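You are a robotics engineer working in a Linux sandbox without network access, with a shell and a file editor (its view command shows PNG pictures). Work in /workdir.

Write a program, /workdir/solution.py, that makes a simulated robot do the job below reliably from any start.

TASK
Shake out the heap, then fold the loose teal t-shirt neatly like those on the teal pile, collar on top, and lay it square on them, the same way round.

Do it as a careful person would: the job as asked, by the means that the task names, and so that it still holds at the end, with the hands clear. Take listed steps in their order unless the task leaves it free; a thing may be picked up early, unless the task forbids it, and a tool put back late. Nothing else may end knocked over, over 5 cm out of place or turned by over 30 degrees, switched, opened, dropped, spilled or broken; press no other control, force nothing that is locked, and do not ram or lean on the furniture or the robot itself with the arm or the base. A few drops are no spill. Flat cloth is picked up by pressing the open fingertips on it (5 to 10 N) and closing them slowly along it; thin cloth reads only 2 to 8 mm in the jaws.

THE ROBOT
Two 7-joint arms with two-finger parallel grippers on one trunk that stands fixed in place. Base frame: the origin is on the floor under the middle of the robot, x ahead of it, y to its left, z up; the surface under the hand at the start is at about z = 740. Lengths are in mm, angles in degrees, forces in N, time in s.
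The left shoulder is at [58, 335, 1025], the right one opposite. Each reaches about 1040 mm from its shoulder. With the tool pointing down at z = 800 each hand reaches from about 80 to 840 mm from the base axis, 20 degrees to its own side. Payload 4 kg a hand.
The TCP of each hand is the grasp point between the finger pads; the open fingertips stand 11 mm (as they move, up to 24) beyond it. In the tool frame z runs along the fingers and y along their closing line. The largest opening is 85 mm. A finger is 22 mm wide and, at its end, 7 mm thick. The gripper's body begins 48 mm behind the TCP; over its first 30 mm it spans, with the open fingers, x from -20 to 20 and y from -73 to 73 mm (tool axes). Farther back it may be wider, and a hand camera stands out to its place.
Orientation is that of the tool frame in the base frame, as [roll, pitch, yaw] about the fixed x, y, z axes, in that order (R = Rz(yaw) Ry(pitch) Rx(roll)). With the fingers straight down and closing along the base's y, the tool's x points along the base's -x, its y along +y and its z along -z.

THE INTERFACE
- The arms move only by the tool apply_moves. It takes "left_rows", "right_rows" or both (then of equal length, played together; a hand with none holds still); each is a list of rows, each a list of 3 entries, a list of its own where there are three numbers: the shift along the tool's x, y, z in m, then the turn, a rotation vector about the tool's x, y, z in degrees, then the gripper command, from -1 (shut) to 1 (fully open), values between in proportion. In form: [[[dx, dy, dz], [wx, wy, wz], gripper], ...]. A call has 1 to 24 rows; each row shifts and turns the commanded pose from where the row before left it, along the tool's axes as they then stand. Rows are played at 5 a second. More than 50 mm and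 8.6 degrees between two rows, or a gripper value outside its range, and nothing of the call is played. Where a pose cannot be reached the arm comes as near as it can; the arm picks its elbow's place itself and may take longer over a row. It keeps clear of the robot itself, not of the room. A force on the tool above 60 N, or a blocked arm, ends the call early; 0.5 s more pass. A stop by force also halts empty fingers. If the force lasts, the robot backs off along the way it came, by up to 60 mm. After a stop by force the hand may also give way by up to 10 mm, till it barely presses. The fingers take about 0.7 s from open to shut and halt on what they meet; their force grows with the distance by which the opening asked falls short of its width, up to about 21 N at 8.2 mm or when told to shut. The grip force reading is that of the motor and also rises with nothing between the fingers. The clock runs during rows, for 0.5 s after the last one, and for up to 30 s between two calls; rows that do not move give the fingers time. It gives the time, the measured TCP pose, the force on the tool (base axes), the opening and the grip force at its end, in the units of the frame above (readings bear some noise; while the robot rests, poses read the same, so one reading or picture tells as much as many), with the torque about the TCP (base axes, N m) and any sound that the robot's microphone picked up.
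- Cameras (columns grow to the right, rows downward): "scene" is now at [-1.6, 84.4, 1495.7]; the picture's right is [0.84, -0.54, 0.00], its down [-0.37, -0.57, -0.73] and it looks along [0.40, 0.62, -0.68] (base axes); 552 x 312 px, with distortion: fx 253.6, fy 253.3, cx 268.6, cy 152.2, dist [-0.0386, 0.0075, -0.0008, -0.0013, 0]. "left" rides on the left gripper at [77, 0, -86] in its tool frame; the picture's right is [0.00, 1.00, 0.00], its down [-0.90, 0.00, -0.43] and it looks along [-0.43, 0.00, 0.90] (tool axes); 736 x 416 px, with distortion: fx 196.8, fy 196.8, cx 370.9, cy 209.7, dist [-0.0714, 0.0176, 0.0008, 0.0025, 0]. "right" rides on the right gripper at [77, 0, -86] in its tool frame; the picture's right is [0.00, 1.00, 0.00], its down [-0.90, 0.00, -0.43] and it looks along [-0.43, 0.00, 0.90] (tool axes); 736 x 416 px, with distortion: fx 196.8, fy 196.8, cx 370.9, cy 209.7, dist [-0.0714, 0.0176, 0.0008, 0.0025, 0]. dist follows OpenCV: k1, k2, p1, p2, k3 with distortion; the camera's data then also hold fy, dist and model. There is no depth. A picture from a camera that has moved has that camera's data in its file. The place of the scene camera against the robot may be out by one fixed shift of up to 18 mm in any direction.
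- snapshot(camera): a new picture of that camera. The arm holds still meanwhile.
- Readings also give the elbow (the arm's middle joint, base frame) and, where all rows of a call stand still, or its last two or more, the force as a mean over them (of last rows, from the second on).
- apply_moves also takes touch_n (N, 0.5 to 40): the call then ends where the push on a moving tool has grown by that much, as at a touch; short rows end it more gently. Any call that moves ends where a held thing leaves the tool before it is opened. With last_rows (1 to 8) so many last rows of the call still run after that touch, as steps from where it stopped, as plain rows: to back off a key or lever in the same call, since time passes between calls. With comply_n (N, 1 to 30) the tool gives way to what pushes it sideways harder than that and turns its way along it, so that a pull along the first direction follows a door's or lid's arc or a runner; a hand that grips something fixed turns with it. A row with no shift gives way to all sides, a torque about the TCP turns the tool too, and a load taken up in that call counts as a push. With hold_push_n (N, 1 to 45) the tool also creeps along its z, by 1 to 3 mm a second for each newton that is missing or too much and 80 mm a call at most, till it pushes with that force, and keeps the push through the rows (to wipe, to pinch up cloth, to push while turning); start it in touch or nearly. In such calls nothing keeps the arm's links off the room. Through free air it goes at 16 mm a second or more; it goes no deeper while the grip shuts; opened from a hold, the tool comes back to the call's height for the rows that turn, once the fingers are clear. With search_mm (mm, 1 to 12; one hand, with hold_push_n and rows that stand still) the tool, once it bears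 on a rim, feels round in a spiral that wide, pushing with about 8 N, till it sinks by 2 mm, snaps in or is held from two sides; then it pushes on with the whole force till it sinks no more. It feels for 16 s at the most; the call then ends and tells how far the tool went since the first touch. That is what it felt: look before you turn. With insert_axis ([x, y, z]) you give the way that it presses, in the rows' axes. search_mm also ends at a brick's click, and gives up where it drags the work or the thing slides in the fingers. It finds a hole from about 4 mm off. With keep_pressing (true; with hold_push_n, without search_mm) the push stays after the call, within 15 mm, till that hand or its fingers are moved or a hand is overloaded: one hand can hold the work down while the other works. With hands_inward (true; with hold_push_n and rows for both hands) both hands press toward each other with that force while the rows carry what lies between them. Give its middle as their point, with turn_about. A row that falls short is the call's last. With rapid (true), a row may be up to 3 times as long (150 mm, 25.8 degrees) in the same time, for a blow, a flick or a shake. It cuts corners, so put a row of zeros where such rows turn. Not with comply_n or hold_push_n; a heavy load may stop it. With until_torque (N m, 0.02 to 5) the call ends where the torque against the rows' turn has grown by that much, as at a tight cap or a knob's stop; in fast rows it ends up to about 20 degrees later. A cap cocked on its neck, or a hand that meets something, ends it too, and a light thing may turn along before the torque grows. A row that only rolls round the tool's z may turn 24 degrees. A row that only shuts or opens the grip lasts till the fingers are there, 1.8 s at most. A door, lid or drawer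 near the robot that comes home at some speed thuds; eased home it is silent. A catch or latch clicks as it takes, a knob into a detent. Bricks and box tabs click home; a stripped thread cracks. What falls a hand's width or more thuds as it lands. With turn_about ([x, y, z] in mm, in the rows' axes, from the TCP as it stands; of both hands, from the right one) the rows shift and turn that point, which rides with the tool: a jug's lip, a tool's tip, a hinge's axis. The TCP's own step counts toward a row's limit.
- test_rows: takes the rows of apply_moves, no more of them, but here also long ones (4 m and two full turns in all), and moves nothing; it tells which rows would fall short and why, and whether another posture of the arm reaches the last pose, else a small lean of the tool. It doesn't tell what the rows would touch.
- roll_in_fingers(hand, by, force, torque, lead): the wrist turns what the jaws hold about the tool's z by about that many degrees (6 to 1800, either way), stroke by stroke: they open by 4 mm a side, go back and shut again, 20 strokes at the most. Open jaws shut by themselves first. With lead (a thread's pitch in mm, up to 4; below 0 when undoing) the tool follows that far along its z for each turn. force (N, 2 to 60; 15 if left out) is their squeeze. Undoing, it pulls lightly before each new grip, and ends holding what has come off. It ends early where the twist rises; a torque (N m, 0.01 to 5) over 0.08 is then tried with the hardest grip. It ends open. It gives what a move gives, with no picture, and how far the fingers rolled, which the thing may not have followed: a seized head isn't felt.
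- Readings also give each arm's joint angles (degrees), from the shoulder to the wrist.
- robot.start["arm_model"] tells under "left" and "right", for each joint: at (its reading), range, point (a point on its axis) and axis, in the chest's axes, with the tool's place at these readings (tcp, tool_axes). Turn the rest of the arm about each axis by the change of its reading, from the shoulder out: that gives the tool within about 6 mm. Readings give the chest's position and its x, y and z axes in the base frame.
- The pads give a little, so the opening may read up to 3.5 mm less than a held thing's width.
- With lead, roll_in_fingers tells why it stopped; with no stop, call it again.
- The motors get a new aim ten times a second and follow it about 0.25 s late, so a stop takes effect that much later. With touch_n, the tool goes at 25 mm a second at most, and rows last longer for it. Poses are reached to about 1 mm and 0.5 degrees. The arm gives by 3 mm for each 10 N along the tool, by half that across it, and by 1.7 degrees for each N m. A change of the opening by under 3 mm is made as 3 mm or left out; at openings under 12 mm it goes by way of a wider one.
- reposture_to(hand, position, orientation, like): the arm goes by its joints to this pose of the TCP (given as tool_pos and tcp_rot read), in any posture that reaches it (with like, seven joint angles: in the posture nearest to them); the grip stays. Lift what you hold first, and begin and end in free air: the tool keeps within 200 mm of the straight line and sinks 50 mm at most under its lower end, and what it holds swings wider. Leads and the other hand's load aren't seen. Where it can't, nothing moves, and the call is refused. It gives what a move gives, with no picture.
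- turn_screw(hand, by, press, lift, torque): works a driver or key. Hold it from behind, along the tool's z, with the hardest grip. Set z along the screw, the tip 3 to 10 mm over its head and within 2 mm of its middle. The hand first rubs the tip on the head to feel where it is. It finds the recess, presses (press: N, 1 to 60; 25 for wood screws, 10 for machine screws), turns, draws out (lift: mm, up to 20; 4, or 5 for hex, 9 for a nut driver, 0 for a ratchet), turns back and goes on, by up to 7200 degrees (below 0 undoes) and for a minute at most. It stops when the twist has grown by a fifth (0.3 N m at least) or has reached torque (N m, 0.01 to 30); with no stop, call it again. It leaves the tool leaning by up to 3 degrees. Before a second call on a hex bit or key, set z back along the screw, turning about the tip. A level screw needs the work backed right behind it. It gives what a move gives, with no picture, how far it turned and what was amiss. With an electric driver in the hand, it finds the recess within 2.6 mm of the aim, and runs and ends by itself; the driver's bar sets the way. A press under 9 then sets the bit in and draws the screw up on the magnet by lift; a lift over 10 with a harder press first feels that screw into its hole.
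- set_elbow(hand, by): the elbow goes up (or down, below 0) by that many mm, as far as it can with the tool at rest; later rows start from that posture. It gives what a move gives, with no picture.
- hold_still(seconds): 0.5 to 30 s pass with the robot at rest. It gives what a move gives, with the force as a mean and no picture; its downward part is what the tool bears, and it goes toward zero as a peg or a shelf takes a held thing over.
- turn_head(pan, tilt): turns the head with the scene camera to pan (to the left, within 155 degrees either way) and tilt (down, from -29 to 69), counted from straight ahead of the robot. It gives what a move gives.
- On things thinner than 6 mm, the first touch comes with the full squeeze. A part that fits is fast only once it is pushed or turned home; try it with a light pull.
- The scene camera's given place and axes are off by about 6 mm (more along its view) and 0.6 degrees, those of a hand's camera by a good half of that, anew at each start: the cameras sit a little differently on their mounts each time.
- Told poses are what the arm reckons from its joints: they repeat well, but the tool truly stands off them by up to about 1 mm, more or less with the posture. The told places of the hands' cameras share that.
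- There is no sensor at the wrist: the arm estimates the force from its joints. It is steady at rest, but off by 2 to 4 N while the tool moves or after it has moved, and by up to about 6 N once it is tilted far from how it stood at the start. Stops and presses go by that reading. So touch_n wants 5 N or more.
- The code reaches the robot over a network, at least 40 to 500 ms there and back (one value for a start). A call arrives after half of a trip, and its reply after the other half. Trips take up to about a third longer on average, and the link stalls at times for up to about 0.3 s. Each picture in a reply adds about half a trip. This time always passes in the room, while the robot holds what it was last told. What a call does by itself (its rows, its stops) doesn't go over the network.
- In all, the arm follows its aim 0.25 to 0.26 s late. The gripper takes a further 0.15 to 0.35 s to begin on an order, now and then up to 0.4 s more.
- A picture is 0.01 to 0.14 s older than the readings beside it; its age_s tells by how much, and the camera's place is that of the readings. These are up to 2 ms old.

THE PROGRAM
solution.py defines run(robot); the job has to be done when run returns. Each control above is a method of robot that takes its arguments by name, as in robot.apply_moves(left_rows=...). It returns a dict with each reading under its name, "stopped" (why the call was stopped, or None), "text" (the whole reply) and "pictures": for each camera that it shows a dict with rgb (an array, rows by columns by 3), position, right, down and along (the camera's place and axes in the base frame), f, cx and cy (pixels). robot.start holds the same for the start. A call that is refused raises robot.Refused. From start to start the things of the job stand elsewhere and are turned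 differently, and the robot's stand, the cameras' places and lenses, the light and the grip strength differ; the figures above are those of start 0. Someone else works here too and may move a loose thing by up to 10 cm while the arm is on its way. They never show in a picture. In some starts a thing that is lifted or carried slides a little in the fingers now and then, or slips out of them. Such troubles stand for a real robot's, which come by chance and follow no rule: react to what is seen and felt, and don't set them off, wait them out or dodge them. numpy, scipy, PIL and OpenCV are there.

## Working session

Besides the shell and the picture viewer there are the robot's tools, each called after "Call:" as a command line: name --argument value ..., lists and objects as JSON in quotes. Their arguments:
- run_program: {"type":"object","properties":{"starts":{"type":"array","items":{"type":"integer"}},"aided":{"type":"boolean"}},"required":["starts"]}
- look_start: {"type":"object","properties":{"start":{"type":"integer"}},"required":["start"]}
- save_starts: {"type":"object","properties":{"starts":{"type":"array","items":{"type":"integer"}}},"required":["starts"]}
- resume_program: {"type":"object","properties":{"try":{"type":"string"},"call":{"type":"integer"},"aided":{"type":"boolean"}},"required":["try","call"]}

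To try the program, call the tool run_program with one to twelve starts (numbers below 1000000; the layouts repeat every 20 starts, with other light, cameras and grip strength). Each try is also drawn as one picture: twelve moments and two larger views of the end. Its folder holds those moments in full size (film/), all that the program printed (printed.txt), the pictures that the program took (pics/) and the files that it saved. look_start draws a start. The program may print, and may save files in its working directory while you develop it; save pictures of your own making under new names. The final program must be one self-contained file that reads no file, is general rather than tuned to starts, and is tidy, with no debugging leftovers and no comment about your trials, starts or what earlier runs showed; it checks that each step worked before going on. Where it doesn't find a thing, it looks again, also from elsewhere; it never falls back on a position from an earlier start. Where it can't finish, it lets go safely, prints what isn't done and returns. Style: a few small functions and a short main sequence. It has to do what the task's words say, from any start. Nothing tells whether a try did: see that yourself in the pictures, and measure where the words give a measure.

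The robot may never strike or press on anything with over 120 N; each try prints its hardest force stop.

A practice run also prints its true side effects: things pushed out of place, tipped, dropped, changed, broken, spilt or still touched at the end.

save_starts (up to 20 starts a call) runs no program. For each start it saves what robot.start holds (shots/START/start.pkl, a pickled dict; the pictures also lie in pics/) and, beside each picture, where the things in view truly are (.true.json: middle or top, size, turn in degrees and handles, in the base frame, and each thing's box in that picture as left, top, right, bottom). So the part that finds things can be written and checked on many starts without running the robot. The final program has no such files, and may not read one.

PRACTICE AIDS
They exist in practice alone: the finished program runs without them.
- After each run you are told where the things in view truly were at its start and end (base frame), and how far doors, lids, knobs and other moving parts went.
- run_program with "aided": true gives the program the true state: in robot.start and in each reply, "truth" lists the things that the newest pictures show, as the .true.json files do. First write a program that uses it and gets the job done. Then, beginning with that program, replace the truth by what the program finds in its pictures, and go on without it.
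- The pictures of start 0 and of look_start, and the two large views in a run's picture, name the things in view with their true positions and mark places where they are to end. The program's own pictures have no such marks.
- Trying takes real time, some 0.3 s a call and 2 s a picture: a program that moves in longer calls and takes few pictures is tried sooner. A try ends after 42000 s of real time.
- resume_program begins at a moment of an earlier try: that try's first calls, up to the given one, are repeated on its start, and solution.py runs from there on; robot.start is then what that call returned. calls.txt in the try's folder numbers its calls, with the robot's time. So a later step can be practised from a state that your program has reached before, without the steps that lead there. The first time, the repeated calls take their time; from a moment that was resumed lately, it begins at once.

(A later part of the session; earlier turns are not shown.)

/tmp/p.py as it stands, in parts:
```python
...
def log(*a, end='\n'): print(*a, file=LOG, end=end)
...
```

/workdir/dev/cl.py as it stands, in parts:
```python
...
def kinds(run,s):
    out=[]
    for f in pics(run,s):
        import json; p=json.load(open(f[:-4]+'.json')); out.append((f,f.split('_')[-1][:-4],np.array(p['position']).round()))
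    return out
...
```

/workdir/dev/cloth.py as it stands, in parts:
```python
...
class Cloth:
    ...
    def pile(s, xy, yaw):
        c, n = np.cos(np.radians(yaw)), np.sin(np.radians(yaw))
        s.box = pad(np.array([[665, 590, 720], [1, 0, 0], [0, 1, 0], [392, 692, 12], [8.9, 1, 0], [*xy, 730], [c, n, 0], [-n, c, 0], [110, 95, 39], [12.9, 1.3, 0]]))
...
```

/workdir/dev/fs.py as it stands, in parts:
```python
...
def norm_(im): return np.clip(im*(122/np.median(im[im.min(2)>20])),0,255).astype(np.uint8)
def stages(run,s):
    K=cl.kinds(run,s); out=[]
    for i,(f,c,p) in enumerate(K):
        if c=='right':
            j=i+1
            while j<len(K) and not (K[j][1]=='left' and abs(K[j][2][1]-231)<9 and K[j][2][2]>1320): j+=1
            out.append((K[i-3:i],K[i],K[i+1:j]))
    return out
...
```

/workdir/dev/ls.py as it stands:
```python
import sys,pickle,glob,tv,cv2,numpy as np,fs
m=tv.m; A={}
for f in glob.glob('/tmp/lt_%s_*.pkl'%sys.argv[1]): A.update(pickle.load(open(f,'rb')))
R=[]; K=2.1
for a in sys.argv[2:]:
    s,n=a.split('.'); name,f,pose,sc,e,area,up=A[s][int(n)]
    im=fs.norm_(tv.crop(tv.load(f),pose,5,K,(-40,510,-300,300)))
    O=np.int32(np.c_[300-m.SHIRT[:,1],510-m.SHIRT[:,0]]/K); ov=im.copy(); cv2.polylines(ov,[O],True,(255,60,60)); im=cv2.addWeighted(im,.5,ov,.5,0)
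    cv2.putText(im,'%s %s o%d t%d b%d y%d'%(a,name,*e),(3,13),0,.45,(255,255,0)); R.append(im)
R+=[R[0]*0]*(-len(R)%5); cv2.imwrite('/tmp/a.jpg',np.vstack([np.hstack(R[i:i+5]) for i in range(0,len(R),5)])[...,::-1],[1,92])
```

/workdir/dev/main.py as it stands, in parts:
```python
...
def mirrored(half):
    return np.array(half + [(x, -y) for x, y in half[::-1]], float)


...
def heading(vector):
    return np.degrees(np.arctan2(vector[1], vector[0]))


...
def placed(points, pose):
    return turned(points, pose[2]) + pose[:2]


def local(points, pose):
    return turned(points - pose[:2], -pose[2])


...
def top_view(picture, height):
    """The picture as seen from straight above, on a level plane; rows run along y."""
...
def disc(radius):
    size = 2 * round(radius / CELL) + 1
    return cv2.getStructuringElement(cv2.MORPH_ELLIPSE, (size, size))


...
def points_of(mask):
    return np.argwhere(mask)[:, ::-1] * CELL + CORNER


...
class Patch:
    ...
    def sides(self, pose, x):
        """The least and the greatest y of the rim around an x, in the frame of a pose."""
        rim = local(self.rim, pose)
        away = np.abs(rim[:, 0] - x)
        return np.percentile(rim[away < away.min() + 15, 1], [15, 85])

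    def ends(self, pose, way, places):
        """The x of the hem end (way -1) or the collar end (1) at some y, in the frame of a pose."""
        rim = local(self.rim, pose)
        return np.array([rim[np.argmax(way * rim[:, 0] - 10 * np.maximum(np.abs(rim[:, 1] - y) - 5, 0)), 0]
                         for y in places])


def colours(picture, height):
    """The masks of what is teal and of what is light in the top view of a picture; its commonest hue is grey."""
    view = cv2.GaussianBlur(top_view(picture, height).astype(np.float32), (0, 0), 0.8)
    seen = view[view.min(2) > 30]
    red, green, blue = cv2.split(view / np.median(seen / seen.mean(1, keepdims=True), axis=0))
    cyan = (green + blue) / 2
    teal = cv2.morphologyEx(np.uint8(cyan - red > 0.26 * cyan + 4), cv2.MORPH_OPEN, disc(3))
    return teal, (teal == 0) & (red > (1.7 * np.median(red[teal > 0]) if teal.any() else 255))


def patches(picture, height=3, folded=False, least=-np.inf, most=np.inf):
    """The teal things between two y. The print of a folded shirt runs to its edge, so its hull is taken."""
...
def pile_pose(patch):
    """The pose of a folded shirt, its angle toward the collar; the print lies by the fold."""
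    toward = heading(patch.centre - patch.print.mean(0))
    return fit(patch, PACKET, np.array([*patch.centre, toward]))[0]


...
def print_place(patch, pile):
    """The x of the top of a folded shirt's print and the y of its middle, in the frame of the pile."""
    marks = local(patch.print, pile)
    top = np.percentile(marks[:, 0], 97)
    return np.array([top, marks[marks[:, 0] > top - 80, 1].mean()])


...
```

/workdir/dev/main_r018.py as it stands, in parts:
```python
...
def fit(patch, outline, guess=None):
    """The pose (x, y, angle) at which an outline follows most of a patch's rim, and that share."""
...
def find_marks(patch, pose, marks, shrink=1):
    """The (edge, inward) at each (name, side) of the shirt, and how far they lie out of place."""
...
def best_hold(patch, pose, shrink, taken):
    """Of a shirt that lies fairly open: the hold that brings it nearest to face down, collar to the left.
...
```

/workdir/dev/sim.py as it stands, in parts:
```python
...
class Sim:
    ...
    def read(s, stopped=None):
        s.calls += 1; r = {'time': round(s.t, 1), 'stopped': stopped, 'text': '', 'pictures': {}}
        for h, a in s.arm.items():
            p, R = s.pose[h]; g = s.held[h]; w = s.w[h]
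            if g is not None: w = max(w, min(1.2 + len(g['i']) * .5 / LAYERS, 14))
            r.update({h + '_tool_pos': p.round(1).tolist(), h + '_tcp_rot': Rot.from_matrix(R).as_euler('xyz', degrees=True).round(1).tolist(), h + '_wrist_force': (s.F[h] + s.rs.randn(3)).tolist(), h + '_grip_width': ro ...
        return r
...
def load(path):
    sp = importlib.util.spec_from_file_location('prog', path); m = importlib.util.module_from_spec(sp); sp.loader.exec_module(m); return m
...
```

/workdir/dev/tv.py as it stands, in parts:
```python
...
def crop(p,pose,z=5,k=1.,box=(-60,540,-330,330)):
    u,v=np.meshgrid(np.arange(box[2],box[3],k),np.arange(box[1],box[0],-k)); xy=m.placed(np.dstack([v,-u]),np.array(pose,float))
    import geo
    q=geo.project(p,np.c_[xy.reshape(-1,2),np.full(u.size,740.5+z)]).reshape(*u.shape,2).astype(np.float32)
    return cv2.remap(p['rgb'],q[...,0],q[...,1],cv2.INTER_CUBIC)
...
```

View /tmp/a.jpg

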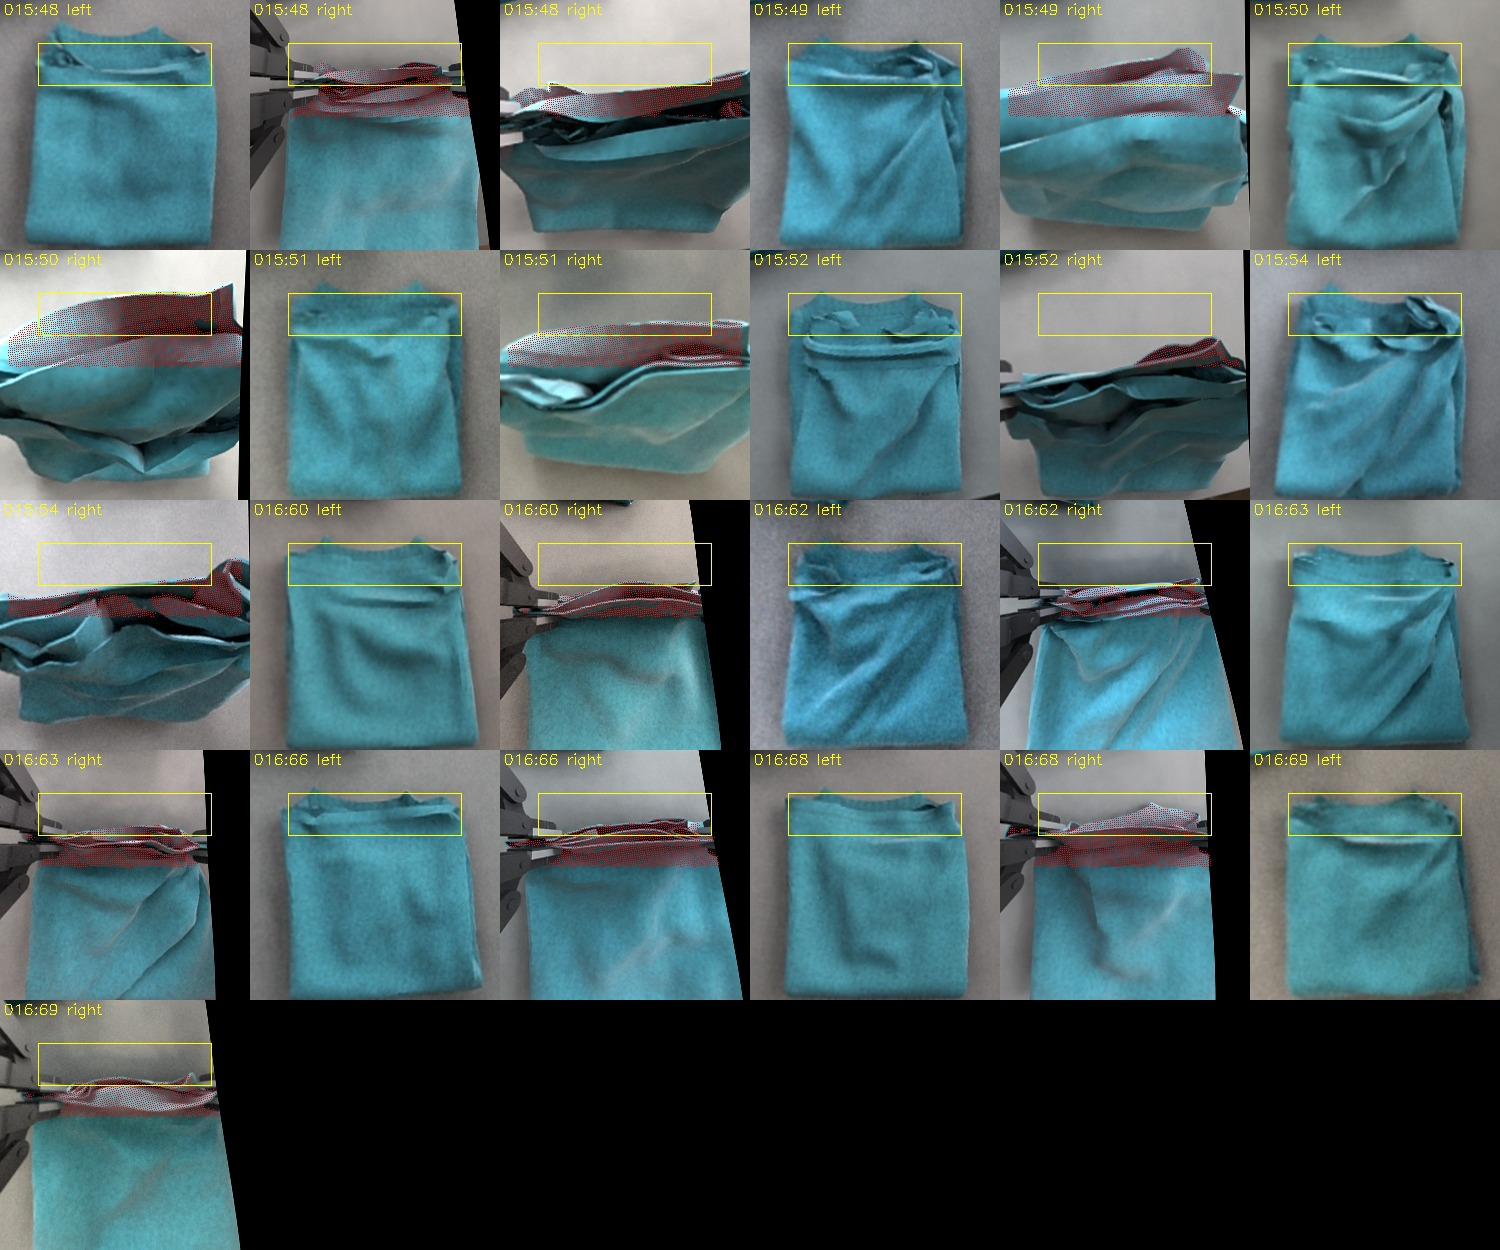

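```bash
cd /workdir/dev; cat > nm.py <<'E'
# nm.py RUN:s.. : measures of the laid shirt against the pile before
import sys,cl,tv,cv2,numpy as np,os,fs
m=tv.m; R=[]
def tilt(P,pile):
    k=m.local(P.print,pile); top=np.percentile(k[:,0],97); a=k[k[:,0]>top-42]; b=k[(k[:,0]<top-58)&(k[:,0]>top-82)]
    return np.degrees(np.arctan2(a[:,1].mean()-b[:,1].mean(),a[:,0].mean()-b[:,0].mean())),len(a)*6.25,np.ptp(a[:,1])
def rough(pic,P,pile,z):
    v=m.top_view(pic,z).astype(np.float32)[...,1:].mean(2); teal,pr=m.colours(pic,z)
    L=np.log(cv2.GaussianBlur(v,(0,0),1.2)+3); g=np.hypot(*np.gradient(L))
    ok=cv2.erode(teal,m.disc(12)); pts=m.points_of(ok); loc=m.local(pts,pile); sel=(loc[:,0]<45)&(loc[:,0]>-110)&(abs(loc[:,1])<100)
    g=g[ok>0][sel]; return np.percentile(g,[50,90,98])*1000
for a in sys.argv[1:]:
  run,s=a.split(':')
  for n,(pre,r,post) in enumerate(fs.stages(run,s)):
    i=[k for k,e in enumerate(post) if e[1]=='scene']
    if len(i)<2 or len(post)<=i[-1]+1: continue
    pic=tv.load(post[i[0]-1][0]); found=[(p,m.pile_pose(p)) for p in m.patches(pic,33,True,215) if p.face_up]; B,pile=min(found,key=lambda f:abs(f[1][1]-360))
    pic2=tv.load(post[i[-1]+1][0]); F=m.patches(pic2,55,True)
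    if not F: continue
    A=min(F,key=lambda p:np.linalg.norm(p.centre-pile[:2]))
    if not A.face_up or np.linalg.norm(A.centre-pile[:2])>60: print(a,n,'not there'); continue
    ext=lambda P:np.r_[m.local(P.rim,pile).min(0),m.local(P.rim,pile).max(0)].round()
    try: t='tilt %.0f a%d w%d > %.0f a%d w%d'%(*tilt(B,pile),*tilt(A,pile))
    except Exception: t='-'
    print(a,n,'ext',ext(B),ext(A),'print',m.print_place(B,pile).round(),m.print_place(A,pile).round(),t,'rough',rough(pic,B,pile,33).round(),rough(pic2,A,pile,55).round(),flush=True)
    im=fs.norm_(tv.crop(pic2,pile,55,1.25,(-150,150,-135,135))); cv2.putText(im,a+'.%d'%n,(3,14),0,.5,(255,255,0))
    O=m.mirrored([(-122,107),(122,107)]); cv2.polylines(im,[np.int32(np.c_[135-O[:,1],150-O[:,0]]/1.25)],True,(255,60,60)); R.append(im)
R+=[R[0]*0]*(-len(R)%7); cv2.imwrite('/tmp/a.jpg',np.vstack([np.hstack(R[i:i+7]) for i in range(0,len(R),7)])[...,::-1],[1,92])
E
python nm.py $(for s in $(seq 84 95); do echo 018:$s; done) $(for s in 72 73 75 77 79 82 83; do echo 017:$s; done) $(for s in 60 62 63 66 68 69; do echo 016:$s; done) $(for s in 48 49 50 51 52 54 55 56 57; do echo 015:$s; done) 2>&1 | grep -v Warn | sed 's/  */ /g'
```

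```text
018:84 0 ext [-121. -105. 113. 107.] [-125. -99. 111. 116.] print [-14. 5.] [-18. 14.] tilt 2 a3281 w98 > 1 a2281 w96 rough [ 9. 20. 31.] [19. 47. 78.]
018:85 0 ext [-120. -103. 111. 107.] [-131. -96. 107. 124.] print [-12. 6.] [-14. -15.] tilt 1 a3368 w99 > -10 a2487 w90 rough [ 8. 16. 26.] [17. 32. 49.]
018:85 1 ext [-121. -103. 111. 106.] [-127. -99. 108. 111.] print [-12. 6.] [-13. 5.] tilt 1 a3312 w99 > -4 a2768 w95 rough [ 8. 17. 27.] [17. 42. 66.]
018:86 0 ext [-122. -105. 113. 108.] [-116. -101. 122. 126.] print [-13. 6.] [-3. 4.] tilt 1 a3431 w100 > -4 a2337 w92 rough [10. 23. 35.] [ 32. 87. 125.]
018:87 0 ext [-120. -103. 111. 105.] [-126. -96. 106. 117.] print [-12. 6.] [-14. 19.] tilt 1 a3243 w98 > 1 a2256 w93 rough [ 8. 16. 27.] [14. 32. 49.]
018:88 0 ext [-120. -103. 113. 104.] [-128. -101. 114. 104.] print [-12. 6.] [-12. 17.] tilt 1 a3450 w99 > 10 a3118 w99 rough [ 9. 21. 33.] [14. 27. 40.]
018:89 0 ext [-121. -105. 111. 106.] [-131. -107. 108. 104.] print [-14. 5.] [-30. 17.] tilt 1 a3312 w97 > 7 a2731 w83 rough [ 9. 21. 32.] [ 28. 70. 134.]
018:90 0 ext [-123. -107. 114. 108.] [-138. -109. 110. 118.] print [-13. 6.] [-18. 3.] tilt 1 a3575 w101 > 0 a3212 w94 rough [ 9. 20. 31.] [20. 44. 83.]
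018:91 0 ext [-120. -103. 111. 105.] [-136. -108. 110. 111.] print [-14. 5.] [-21. 4.] tilt 2 a3243 w96 > 4 a2243 w96 rough [ 8. 17. 27.] [15. 34. 53.]
018:92 0 ext [-123. -106. 116. 108.] [-129. -110. 124. 116.] print [-12. 6.] [-14. 16.] tilt 1 a3512 w101 > 33 a1418 w56 rough [ 8. 17. 26.] [17. 52. 93.]
018:93 0 ext [-121. -104. 111. 106.] [-118. -99. 125. 104.] print [-15. 5.] [-23. 0.] tilt 2 a3412 w98 > 17 a2106 w89 rough [10. 23. 34.] [ 26. 69. 105.]
018:94 1 ext [-124. -106. 115. 110.] [-134. -108. 119. 112.] print [-13. 6.] [-13. 13.] tilt -0 a3400 w101 > 11 a2831 w98 rough [10. 23. 34.] [27. 68. 94.]
018:95 0 ext [-120. -103. 113. 107.] [-125. -103. 112. 127.] print [-12. 6.] [-7. 5.] tilt 2 a3406 w100 > -7 a3175 w98 rough [ 9. 19. 32.] [20. 47. 69.]
017:72 0 ext [-121. -104. 113. 106.] [-110. -101. 133. 122.] print [-13. 5.] [9. 3.] tilt 1 a3368 w99 > 5 a2087 w96 rough [ 9. 19. 29.] [20. 58. 98.]
017:72 1 ext [-131. -111. 115. 122.] [-126. -92. 120. 137.] print [-30. 14.] [-7. 15.] tilt 18 a3487 w100 > 12 a2056 w95 rough [ 12. 72. 206.] [19. 57. 98.]
017:73 0 ext [-121. -105. 113. 106.] [-108. -107. 130. 110.] print [-13. 6.] [ 3. -1.] tilt 1 a3425 w98 > -3 a2500 w91 rough [ 8. 18. 28.] [ 22. 52. 118.]
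 return np.degrees(np.arctan2(a[:,1].mean()-b[:,1].mean(),a[:,0].mean()-b[:,0].mean())),len(a)*6.25,np.ptp(a[:,1])
 ret = ret.dtype.type(ret / rcount)
017:73 1 ext [-121. -115. 124. 110.] [-151. -126. 111. 121.] print [-49. 34.] [-18. -16.] tilt nan a1031 w58 > 22 a2181 w90 rough [ 9. 29. 76.] [ 28. 79. 142.]
017:75 0 ext [-121. -105. 113. 105.] [-108. -105. 130. 125.] print [-13. 5.] [-2. 10.] tilt 1 a3425 w98 > 13 a2187 w86 rough [11. 24. 35.] [ 25. 73. 126.]
Traceback (most recent call last):
 File "/workdir/dev/nm.py", line 17, in <module>
 pic=tv.load(post[i[0]-1][0]); found=[(p,m.pile_pose(p)) for p in m.patches(pic,33,True,215) if p.face_up]; B,pile=min(found,key=lambda f:abs(f[1][1]-360))
 ~~~^^^^^^^^^^^^^^^^^^^^^^^^^^^^^^^^^^^^^
ValueError: min() iterable argument is empty
```

View /tmp/a.jpg

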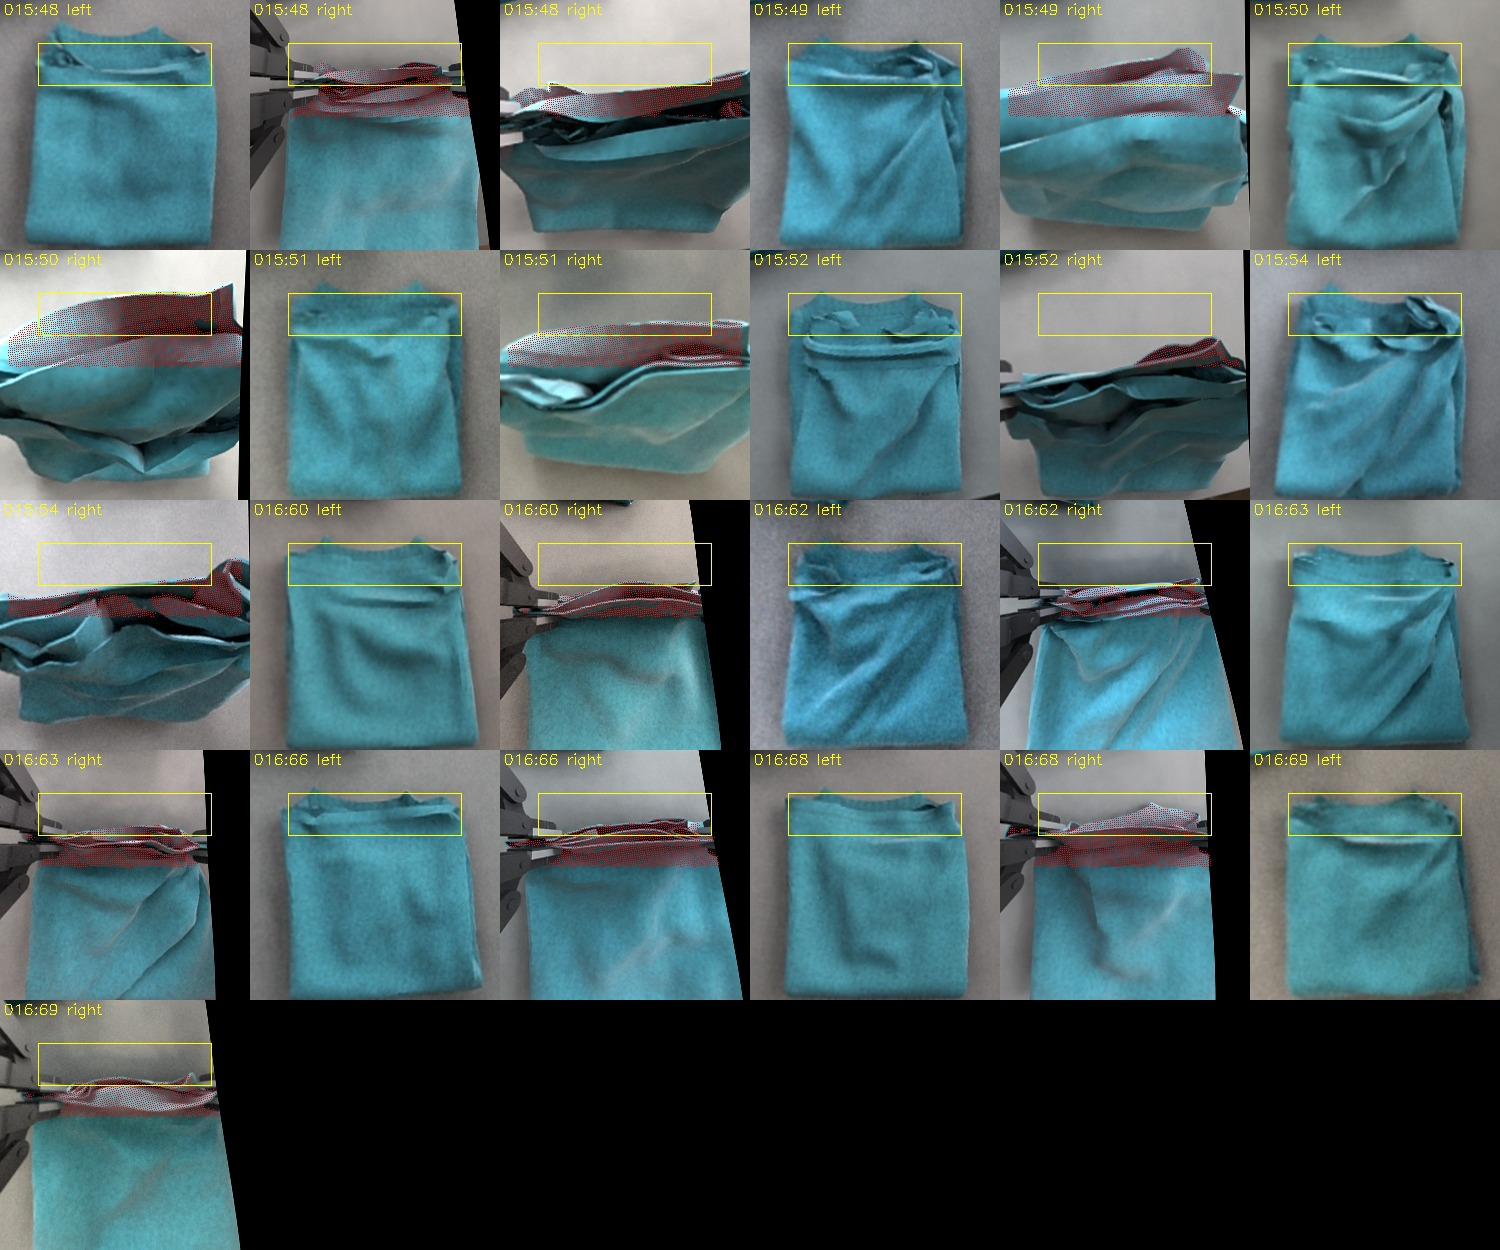

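```bash
cd /workdir/dev; python - <<'E'
s=open('nm.py').read()
s=s.replace("if len(i)<2 or len(post)<=i[-1]+1: continue","if len(i)<2 or len(post)<=i[-1]+1 or (run!='018' and n>0): continue")
s=s.replace("    O=m.mirrored","    for q in m.local(A.print,pile): im[int((150-q[0])/1.25)%240,int((135-q[1])/1.25)%216]=255,0,255\n    O=m.mirrored")
s=s.replace("for n,(pre,r,post) in enumerate(fs.stages(run,s)):","ST=fs.stages(run,s)\n  if run!='018': K=cl.kinds(run,s); ST=[(0,0,[k for k in K[[j for j,k in enumerate(K) if k[1]=='right'][0]:] if k[1]=='scene' or (k[1]=='left' and 1100<k[2][2]<1200 and 250<k[2][1]<450)][:7])]\n  for n,(pre,r,post) in enumerate(ST):")
s=s.replace("pic2=tv.load(post[i[-1]+1][0])","pic2=tv.load([e for e in post[i[0]:] if e[1]=='left' and 250<e[2][1]<450][0][0])").replace("or len(post)<=i[-1]+1 ","or not [e for e in post[i[0]:] if e[1]=='left' and 250<e[2][1]<450] ")
open('nm.py','w').write(s)
E
rm /tmp/a.jpg; ARGS="$(for s in $(seq 84 95); do echo 018:$s; done) $(for s in 72 73 75 77 79 82 83; do echo 017:$s; done) $(for s in 60 62 63 66 68 69; do echo 016:$s; done) $(for s in 48 49 50 51 52 54 55 56 57; do echo 015:$s; done)"; echo $ARGS > args.txt; python -W ignore nm.py $ARGS 2>&1 | sed 's/  */ /g' | tail -n +14; ls /tmp/a.jpg
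```

```text
017:72 0 ext [-121. -104. 113. 106.] [-110. -101. 133. 122.] print [-13. 5.] [9. 3.] tilt 1 a3368 w99 > 5 a2087 w96 rough [ 9. 19. 29.] [20. 58. 98.]
017:73 0 ext [-121. -105. 113. 106.] [-108. -107. 130. 110.] print [-13. 6.] [ 3. -1.] tilt 1 a3425 w98 > -3 a2500 w91 rough [ 8. 18. 28.] [ 22. 52. 118.]
017:75 0 ext [-121. -105. 113. 105.] [-108. -105. 130. 125.] print [-13. 5.] [-2. 10.] tilt 1 a3425 w98 > 13 a2187 w86 rough [11. 24. 35.] [ 25. 73. 126.]
017:77 0 ext [-120. -104. 113. 105.] [-110. -117. 133. 109.] print [-12. 6.] [0. 5.] tilt 0 a3275 w98 > 23 a2043 w91 rough [ 9. 18. 29.] [ 18. 72. 113.]
017:79 0 ext [-121. -104. 113. 106.] [-110. -103. 133. 115.] print [-13. 5.] [ 2. -3.] tilt 2 a3268 w98 > 0 a2237 w92 rough [ 8. 16. 26.] [16. 47. 66.]
017:82 0 ext [-121. -104. 111. 104.] [-111. -122. 139. 104.] print [-12. 6.] [-3. 0.] tilt 1 a3287 w97 > 10 a2125 w94 rough [ 9. 18. 29.] [11. 24. 34.]
017:83 0 ext [-120. -102. 110. 105.] [-110. -97. 131. 123.] print [-13. 6.] [-3. 2.] tilt 1 a3268 w97 > 1 a2118 w89 rough [ 9. 18. 28.] [20. 57. 91.]
016:60 0 ext [-123. -106. 113. 106.] [-111. -106. 126. 127.] print [-13. 5.] [ 3. 10.] tilt 1 a3331 w99 > -5 a2306 w95 rough [ 9. 19. 30.] [12. 24. 35.]
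016:62 0 ext [-120. -104. 109. 103.] [-143. -104. 105. 121.] print [-12. 5.] [-35. 9.] tilt 1 a3300 w97 > -6 a3212 w95 rough [11. 24. 34.] [16. 37. 56.]
016:63 0 ext [-120. -103. 111. 105.] [-110. -105. 120. 120.] print [-13. 6.] [-5. 14.] tilt 1 a3300 w98 > -5 a2406 w95 rough [10. 21. 32.] [18. 46. 67.]
016:66 0 not there
016:68 0 ext [-122. -104. 113. 107.] [-110. -104. 140. 110.] print [-13. 6.] [-69. -16.] tilt 2 a3287 w99 > nan a1187 w118 rough [ 8. 17. 26.] [ 41. 115. 184.]
016:69 0 ext [-122. -106. 113. 105.] [-111. -110. 122. 127.] print [-12. 6.] [2. 9.] tilt -0 a3400 w97 > -6 a2912 w90 rough [ 9. 20. 34.] [14. 28. 57.]
015:48 0 ext [-125. -107. 117. 108.] [-110. -102. 138. 117.] print [-13. 6.] [1. 3.] tilt 1 a3506 w101 > 14 a1893 w90 rough [ 8. 17. 28.] [14. 41. 86.]
015:49 0 ext [-124. -106. 114. 107.] [-111. -106. 142. 99.] print [-14. 5.] [ 17. -15.] tilt 0 a3443 w100 > -5 a3156 w92 rough [10. 21. 33.] [ 19. 54. 104.]
015:50 0 ext [-119. -102. 111. 105.] [-109. -104. 143. 103.] print [-14. 6.] [23. 0.] tilt 1 a3275 w97 > 11 a2206 w84 rough [ 9. 17. 27.] [22. 57. 96.]
015:51 0 ext [-121. -106. 113. 105.] [-111. -113. 140. 100.] print [-13. 6.] [21. -3.] tilt 1 a3450 w100 > 2 a2950 w98 rough [10. 21. 34.] [14. 31. 45.]
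015:52 0 ext [-119. -103. 111. 106.] [-126. -97. 109. 112.] print [-13. 5.] [-16. 7.] tilt 3 a3275 w98 > 0 a1887 w93 rough [ 8. 16. 27.] [10. 48. 96.]
015:54 0 ext [-123. -106. 115. 106.] [-111. -105. 135. 119.] print [-12. 6.] [18. 7.] tilt 1 a3500 w100 > -2 a2156 w89 rough [ 8. 17. 27.] [ 20. 67. 149.]
015:55 0 ext [-120. -104. 112. 106.] [-110. -114. 135. 105.] print [-12. 5.] [3. 4.] tilt 2 a3325 w98 > 29 a1900 w89 rough [ 8. 17. 28.] [ 21. 53. 102.]
015:56 0 ext [-123. -105. 114. 108.] [-111. -104. 147. 122.] print [-12. 6.] [23. -0.] tilt 1 a3543 w101 > -9 a1931 w88 rough [ 8. 18. 28.] [26. 60. 89.]
015:57 0 ext [-118. -102. 110. 106.] [-108. -104. 137. 118.] print [-13. 4.] [17. 11.] tilt 1 a3268 w97 > 6 a2162 w87 rough [ 9. 19. 28.] [19. 47. 94.]
/tmp/a.jpg
```

View /tmp/a.jpg

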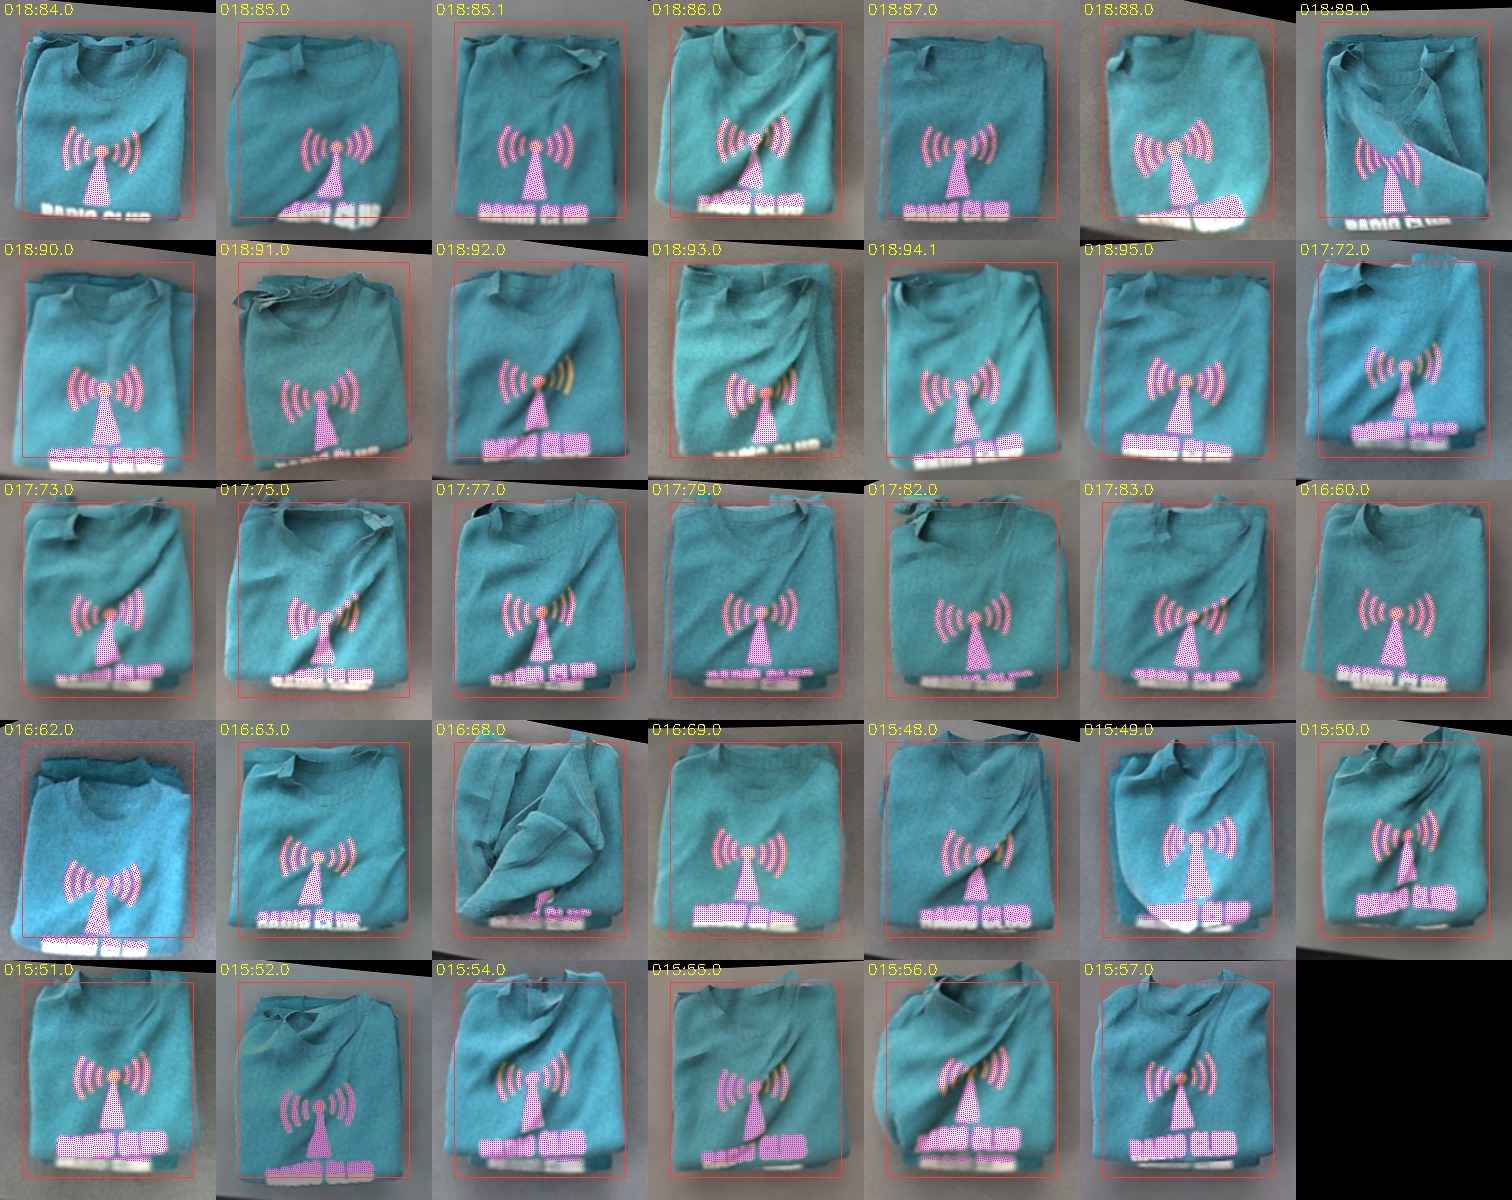

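```bash
cd /workdir/dev
cat > se.py <<'E'
import sys,pickle,glob,tv,numpy as np,importlib.util
sp=importlib.util.spec_from_file_location('o','main_r018.py'); o=importlib.util.module_from_spec(sp); sp.loader.exec_module(o)
m=tv.m; A={}
for f in glob.glob('/tmp/lt_018_*.pkl'): A.update(pickle.load(open(f,'rb')))
for s in sys.argv[1:]:
    L=A[s]
    for n in range(1,len(L)):
        if L[n][0]!='side' or not 70<L[n][2][2]<100: continue
        pic=tv.load(L[n-1][1]); P=max(o.patches(pic,3,most=600),key=lambda q:q.area); Q=max(m.patches(pic,3,most=600),key=lambda q:q.area)
        pose,sc,k=max(((*o.fit(P,o.SHIRT*(k,1)),k) for k in (1,.9,.8)),key=lambda f:f[1])
        name,edges,how=o.best_hold(P,pose,k,[e[0] for e in L[1:n]])
        if name!='side': print(s,n,'?',name); continue
        loc=m.local(np.array([e[0] for e in edges]),pose); side=np.sign(loc[0,1])
        ne=m.local(np.array([e[0] for e in m.find_marks(Q,pose,[('sleeve',side),('side',side)],k)[0]]),pose)
        d=(ne-loc)*(1,side); e=L[n][4]
        print(s,'%2d'%n,L[n-1][0].ljust(4),'side %2d'%side,'sleeve',(loc[0]*(1,side)).round(),'+',d[0].round(),'hem',(loc[1]*(1,side)).round(),'+',d[1].round(),'apart %d span %d rise %d'%(np.linalg.norm(loc[0]-loc[1]),how[0],how[2]),'-> t%d b%d y%d a%d'%(*e[1:],L[n][5]/1000),'GOOD' if max(e[1]-8,e[2])<15 else '',flush=True)
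E
(python se.py 84 85 86 87 88 > /tmp/l1.txt & python se.py 89 90 91 92 93 94 95 > /tmp/l2.txt; wait); cat /tmp/l1.txt /tmp/l2.txt | sed 's/\. / /g; s/\.\]/]/g; s/  */ /g' | sort -k3,3 -s
```

```text
84 8 hem side -1 sleeve [369 219] + [5 3] hem [ 18 150] + [-12 -1] apart 357 span 348 rise 32 -> t11 b47 y47 a157 
84 10 hem side -1 sleeve [355 196] + [10 15] hem [ 12 153] + [-5 5] apart 345 span 343 rise 27 -> t4 b47 y47 a167 
84 16 hem side -1 sleeve [395 214] + [-20 20] hem [ 29 158] + [-12 -4] apart 371 span 346 rise 30 -> t19 b27 y27 a168 
84 18 hem side -1 sleeve [377 219] + [-0 5] hem [ 32 156] + [-15 -4] apart 350 span 348 rise 32 -> t8 b2 y2 a178 GOOD
85 8 hem side -1 sleeve [390 219] + [-5 0] hem [ 12 164] + [0 2] apart 381 span 348 rise 32 -> t29 b14 y12 a164 
87 10 hem side -1 sleeve [382 214] + [-5 -0] hem [ 9 156] + [2 2] apart 377 span 346 rise 29 -> t36 b32 y19 a156 
87 12 hem side -1 sleeve [378 210] + [5 2] hem [ 13 168] + [-2 0] apart 367 span 344 rise 28 -> t34 b68 y68 a144 
87 16 hem side -1 sleeve [370 245] + [-0 2] hem [ 16 158] + [-2 -0] apart 364 span 358 rise 44 -> t12 b8 y8 a175 GOOD
88 8 hem side -1 sleeve [363 229] + [-3 5] hem [ 21 163] + [-5 5] apart 348 span 352 rise 36 -> t10 b30 y30 a160 
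89 11 hem side 1 sleeve [376 221] + [-2 5] hem [ 15 170] + [-7 8] apart 364 span 349 rise 33 -> t32 b29 y29 a161 
89 15 hem side -1 sleeve [382 221] + [-7 8] hem [ 21 154] + [-5 10] apart 367 span 349 rise 33 -> t22 b22 y6 a169 
92 11 hem side -1 sleeve [355 233] + [-5 8] hem [ 8 143] + [ 0 15] apart 358 span 353 rise 38 -> t36 b33 y33 a161 
92 15 hem side -1 sleeve [388 236] + [-5 8] hem [ 16 155] + [ 1 12] apart 381 span 354 rise 39 -> t18 b14 y6 a176 GOOD
92 17 hem side -1 sleeve [339 229] + [-2 17] hem [ 9 154] + [-20 1] apart 339 span 352 rise 36 -> t34 b17 y8 a171 
92 21 hem side -1 sleeve [336 246] + [ 2 10] hem [ 4 156] + [-8 7] apart 343 span 359 rise 44 -> t26 b18 y8 a173 
92 23 hem side -1 sleeve [350 182] + [-5 7] hem [ 13 161] + [-8 10] apart 338 span 343 rise 27 -> t51 b31 y8 a168 
93 7 hem side -1 sleeve [361 221] + [-2 5] hem [ 24 151] + [-12 1] apart 344 span 349 rise 33 -> t25 b2 y2 a175 
84 6 top side 1 sleeve [360 249] + [-0 7] hem [ 12 168] + [-5 2] apart 357 span 360 rise 45 -> t29 b12 y8 a168 
84 12 top side 1 sleeve [367 254] + [2 5] hem [ 11 169] + [-2 2] apart 366 span 362 rise 47 -> t59 b43 y2 a163 
84 14 top side 1 sleeve [363 251] + [-0 5] hem [ 14 166] + [-3 5] apart 359 span 361 rise 46 -> t41 b36 y4 a168 
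85 6 top side 1 sleeve [388 225] + [0 2] hem [ 11 174] + [0 2] apart 380 span 350 rise 34 -> t16 b20 y20 a163 
86 7 top side 1 sleeve [380 237] + [4 8] hem [ 19 168] + [-3 7] apart 367 span 355 rise 40 -> t22 b18 y18 a166 
86 11 top side -1 sleeve [360 262] + [ 2 10] hem [ 18 155] + [-3 12] apart 358 span 363 rise 49 -> t89 b73 y6 a159 
86 13 top side 1 sleeve [363 242] + [-3 7] hem [ 17 165] + [-3 7] apart 354 span 357 rise 42 -> t12 b10 y2 a174 GOOD
87 8 top side 1 sleeve [371 231] + [0 0] hem [ 17 173] + [-2 -0] apart 357 span 352 rise 37 -> t4 b20 y20 a164 
87 14 top side 1 sleeve [370 218] + [5 2] hem [ 14 172] + [0 0] apart 358 span 347 rise 31 -> t37 b33 y4 a166 
88 6 top side 1 sleeve [347 262] + [1 7] hem [ 17 162] + [-2 8] apart 344 span 363 rise 49 -> t23 b22 y4 a165 
88 11 top side 1 sleeve [368 229] + [8 8] hem [ 17 159] + [-5 5] apart 357 span 352 rise 36 -> t56 b44 y4 a161 
88 13 top side 1 sleeve [367 230] + [-0 7] hem [ 16 156] + [-3 5] apart 358 span 352 rise 37 -> t35 b34 y4 a161 
88 16 top side 1 sleeve [378 210] + [0 5] hem [ 17 165] + [-2 2] apart 363 span 344 rise 28 -> t57 b48 y2 a158 
88 27 top side 1 sleeve [343 250] + [ 5 10] hem [ 12 175] + [-8 5] apart 338 span 360 rise 46 -> t110 b152 y152 a120 
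89 6 top side 1 sleeve [356 259] + [ 2 10] hem [ 13 166] + [-3 5] apart 355 span 363 rise 49 -> t15 b12 y2 a170 GOOD
89 9 top side 1 sleeve [348 229] + [-10 8] hem [ 14 166] + [-5 5] apart 339 span 352 rise 36 -> t12 b23 y23 a163 
89 13 top side 1 sleeve [323 216] + [0 8] hem [ 12 156] + [-5 8] apart 316 span 347 rise 31 -> t6 b64 y64 a147 
89 18 top side 1 sleeve [380 222] + [2 5] hem [ 17 170] + [-2 5] apart 367 span 349 rise 33 -> t15 b25 y25 a165 
89 20 top side 1 sleeve [361 250] + [2 5] hem [ 13 171] + [-5 2] apart 356 span 360 rise 46 -> t4 b7 y7 a171 GOOD
90 5 top side 1 sleeve [345 249] + [5 2] hem [ 14 162] + [0 2] apart 342 span 360 rise 45 -> t2 b2 y2 a180 GOOD
91 11 top side 1 sleeve [355 238] + [0 0] hem [ 20 167] + [-2 0] apart 342 span 355 rise 40 -> t11 b7 y2 a172 GOOD
92 6 top side 1 sleeve [352 264] + [-3 12] hem [ 14 172] + [-5 12] apart 350 span 363 rise 49 -> t2 b-4 y-4 a181 GOOD
92 9 top side 1 sleeve [366 256] + [2 8] hem [ 7 164] + [-5 8] apart 370 span 363 rise 49 -> t2 b-2 y-2 a178 GOOD
92 13 top side 1 sleeve [360 238] + [12 15] hem [ 17 170] + [-5 7] apart 349 span 355 rise 40 -> t13 b8 y2 a175 GOOD
92 19 top side 1 sleeve [375 227] + [-0 10] hem [ 15 169] + [-5 10] apart 365 span 351 rise 36 -> t8 b4 y4 a177 GOOD
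92 25 top side 1 sleeve [360 256] + [ 2 10] hem [ 20 170] + [-8 7] apart 350 span 362 rise 48 -> t2 b-2 y-2 a181 GOOD
92 28 top side 1 sleeve [379 235] + [-5 7] hem [ 15 171] + [-5 7] apart 369 span 354 rise 39 -> t5 b6 y6 a175 GOOD
94 6 top side 1 sleeve [350 260] + [3 7] hem [ 17 165] + [-2 5] apart 347 span 363 rise 49 -> t5 b4 y-2 a177 GOOD
95 7 top side 1 sleeve [342 258] + [5 3] hem [ 13 172] + [-3 2] apart 340 span 363 rise 49 -> t20 b17 y4 a171 
```

```bash
cd /workdir/dev; python - <<'E'
s=open('main.py').read()
s=s.replace("(red > (1.7 * np.median","(red > (1.4 * np.median")
open('main.py','w').write(s)
E
cat > sa.py <<'E'
import sys,cl,tv,cv2,numpy as np,fs
m=tv.m
for a in sys.argv[1:]:
  run,s=a.split(':')
  for n,(pre,r,post) in enumerate(fs.stages(run,s)):
    if len(pre)<3 or any(k[1]!='left' or k[2][2]<1320 for k in pre): continue
    P=[max(m.patches(tv.load(k[0]),z,most=560),key=lambda q:q.area) for k,z in zip(pre,(3,5,5))]
    pose=m.fit(P[0],m.SHIRT)[0]; patch=P[2]
    hem,chest=(m.placed((x,patch.sides(pose,x).mean()),pose) for x in (60,380)); ps=np.array([*hem,m.heading(chest-hem)])
    e=patch.ends(ps,1,(-85,-75,-65,65,75,85)); t='%s.%d shoulders far-near %.0f'%(a,n,e[:3].mean()-e[3:].mean())
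    i=[k for k,e in enumerate(post) if e[1]=='scene']
    if len(i)>1:
        pic=tv.load(post[i[0]-1][0]); found=[(p,m.pile_pose(p)) for p in m.patches(pic,33,True,215) if p.face_up]; B,pile=min(found,key=lambda f:abs(f[1][1]-360))
        def sight(k,z):
            F=m.patches(tv.load(post[k][0]),z,True,pile[1]-147); return next((m.print_place(p,pile) for p in F if p.face_up),np.full(2,np.nan))
        b=sight(i[0],41); t+=' pile-print '+' '.join(str((b-sight(k,77)).round()) for k in i[1:])
        L=[e for e in post[i[0]:] if e[1]=='left' and 250<e[2][1]<450]
        if L:
            F=m.patches(tv.load(L[0][0]),55,True); A=min(F,key=lambda p:np.linalg.norm(p.centre-pile[:2]))
            if A.face_up: k=m.local(A.print,pile); top=np.percentile(k[:,0],97); t+=' final %s before %s w %d %d'%(m.print_place(A,pile).round(),m.print_place(B,pile).round(),np.ptp(k[k[:,0]>top-60,1]),(k[:,0]>top-80).sum()*6.25)
    print(t,flush=True)
E
(python -W ignore sa.py $(for s in $(seq 84 95); do echo 018:$s; done) > /tmp/l1.txt & python -W ignore sa.py $(for s in 72 73 74 75 77 78 79 82 83; do echo 017:$s; done) > /tmp/l2.txt; wait); cat /tmp/l1.txt /tmp/l2.txt | sed 's/\. / /g; s/\.\]/]/g; s/  */ /g'; grep -n "shift = \|due = " main_r017.py;  python ls.py 018 92.6 92.9 90.5 92.25 84.18 87.16 94.6 86.13 89.20 91.11
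```

```text
018:84.0 shoulders far-near 12 pile-print [23 -0] final [-16 12] before [-14 5] w 98 3925
018:85.0 shoulders far-near -7 pile-print [-9 20] [15 11] final [-14 -13] before [-12 6] w 91 4006
018:85.1 shoulders far-near -1 pile-print [-16 -0] [15 0] final [-13 5] before [-13 6] w 98 4356
018:86.0 shoulders far-near -5 pile-print [21 12] [11 2] final [-3 5] before [-13 6] w 94 3756
018:87.0 shoulders far-near -8 pile-print [10 -6] final [-14 17] before [-13 6] w 95 4050
018:88.0 shoulders far-near 22 pile-print [ 13 -36] [23 -4] final [-11 17] before [-13 5] w 101 4737
018:89.0 shoulders far-near 6 pile-print [ 5 -40] [ 22 -21] [ 14 -20] final [-29 19] before [-14 5] w 83 3893
018:90.0 shoulders far-near -21 pile-print [-14 9] [18 4] final [-16 3] before [-13 6] w 97 4687
018:91.0 shoulders far-near 9 pile-print [ 6 -8] [18 -0] final [-22 5] before [-14 5] w 98 4237
018:92.0 shoulders far-near -1 pile-print [ 7 -3] final [-10 13] before [-12 6] w 94 3281
018:93.0 shoulders far-near -9 pile-print [15 11] final [-22 -1] before [-15 5] w 89 3456
018:94.0 shoulders far-near 0
018:94.1 shoulders far-near 9 pile-print [ 2 -13] [16 -4] final [-11 13] before [-12 6] w 100 4556
018:95.0 shoulders far-near -13 pile-print [8 2] final [-7 4] before [-12 6] w 98 4650
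017:72.0 shoulders far-near -12 pile-print [16 5] [-14 4] final [8 2] before [-13 5] w 98 4293
017:73.0 shoulders far-near -6 pile-print [12 8] [-12 6] final [3 1] before [-13 6] w 91 3943
017:74.0 shoulders far-near -15 pile-print [82 61] final [-2 1] before [-11 6] w 87 3893
017:75.0 shoulders far-near -6 pile-print [ 5 16] [ 3 10] [-11 9] final [130 42] before [-13 5] w 73 2212
017:77.0 shoulders far-near 2 pile-print [ 8 -5] [3 4] [-14 3] final [ 11 -19] before [-12 6] w 71 2325
017:78.0 shoulders far-near 7 pile-print [-91 51]
017:79.0 shoulders far-near -8 pile-print [14 17] [6 9] [-12 11] final [ 11 -19] before [-13 5] w 71 2275
017:82.0 shoulders far-near 10 pile-print [ 9 11] [-11 11] final [14 8] before [-12 6] w 89 2975
017:83.0 shoulders far-near -9 pile-print [ 9 17] [4 8] [-11 8] final [ 14 -21] before [-13 5] w 53 2012
703:        shift = np.array([collar_end(patch, pose) - COLLAR, patch.sides(pose, 400)[1] - near_side])
811:    shift = np.array([0, -12])
824:        shift = np.clip(shift + (short - 15, aside), -40, 40)
862:    due = sight_print(arms, pile, PILE_HEIGHT) + (12, -5)
```

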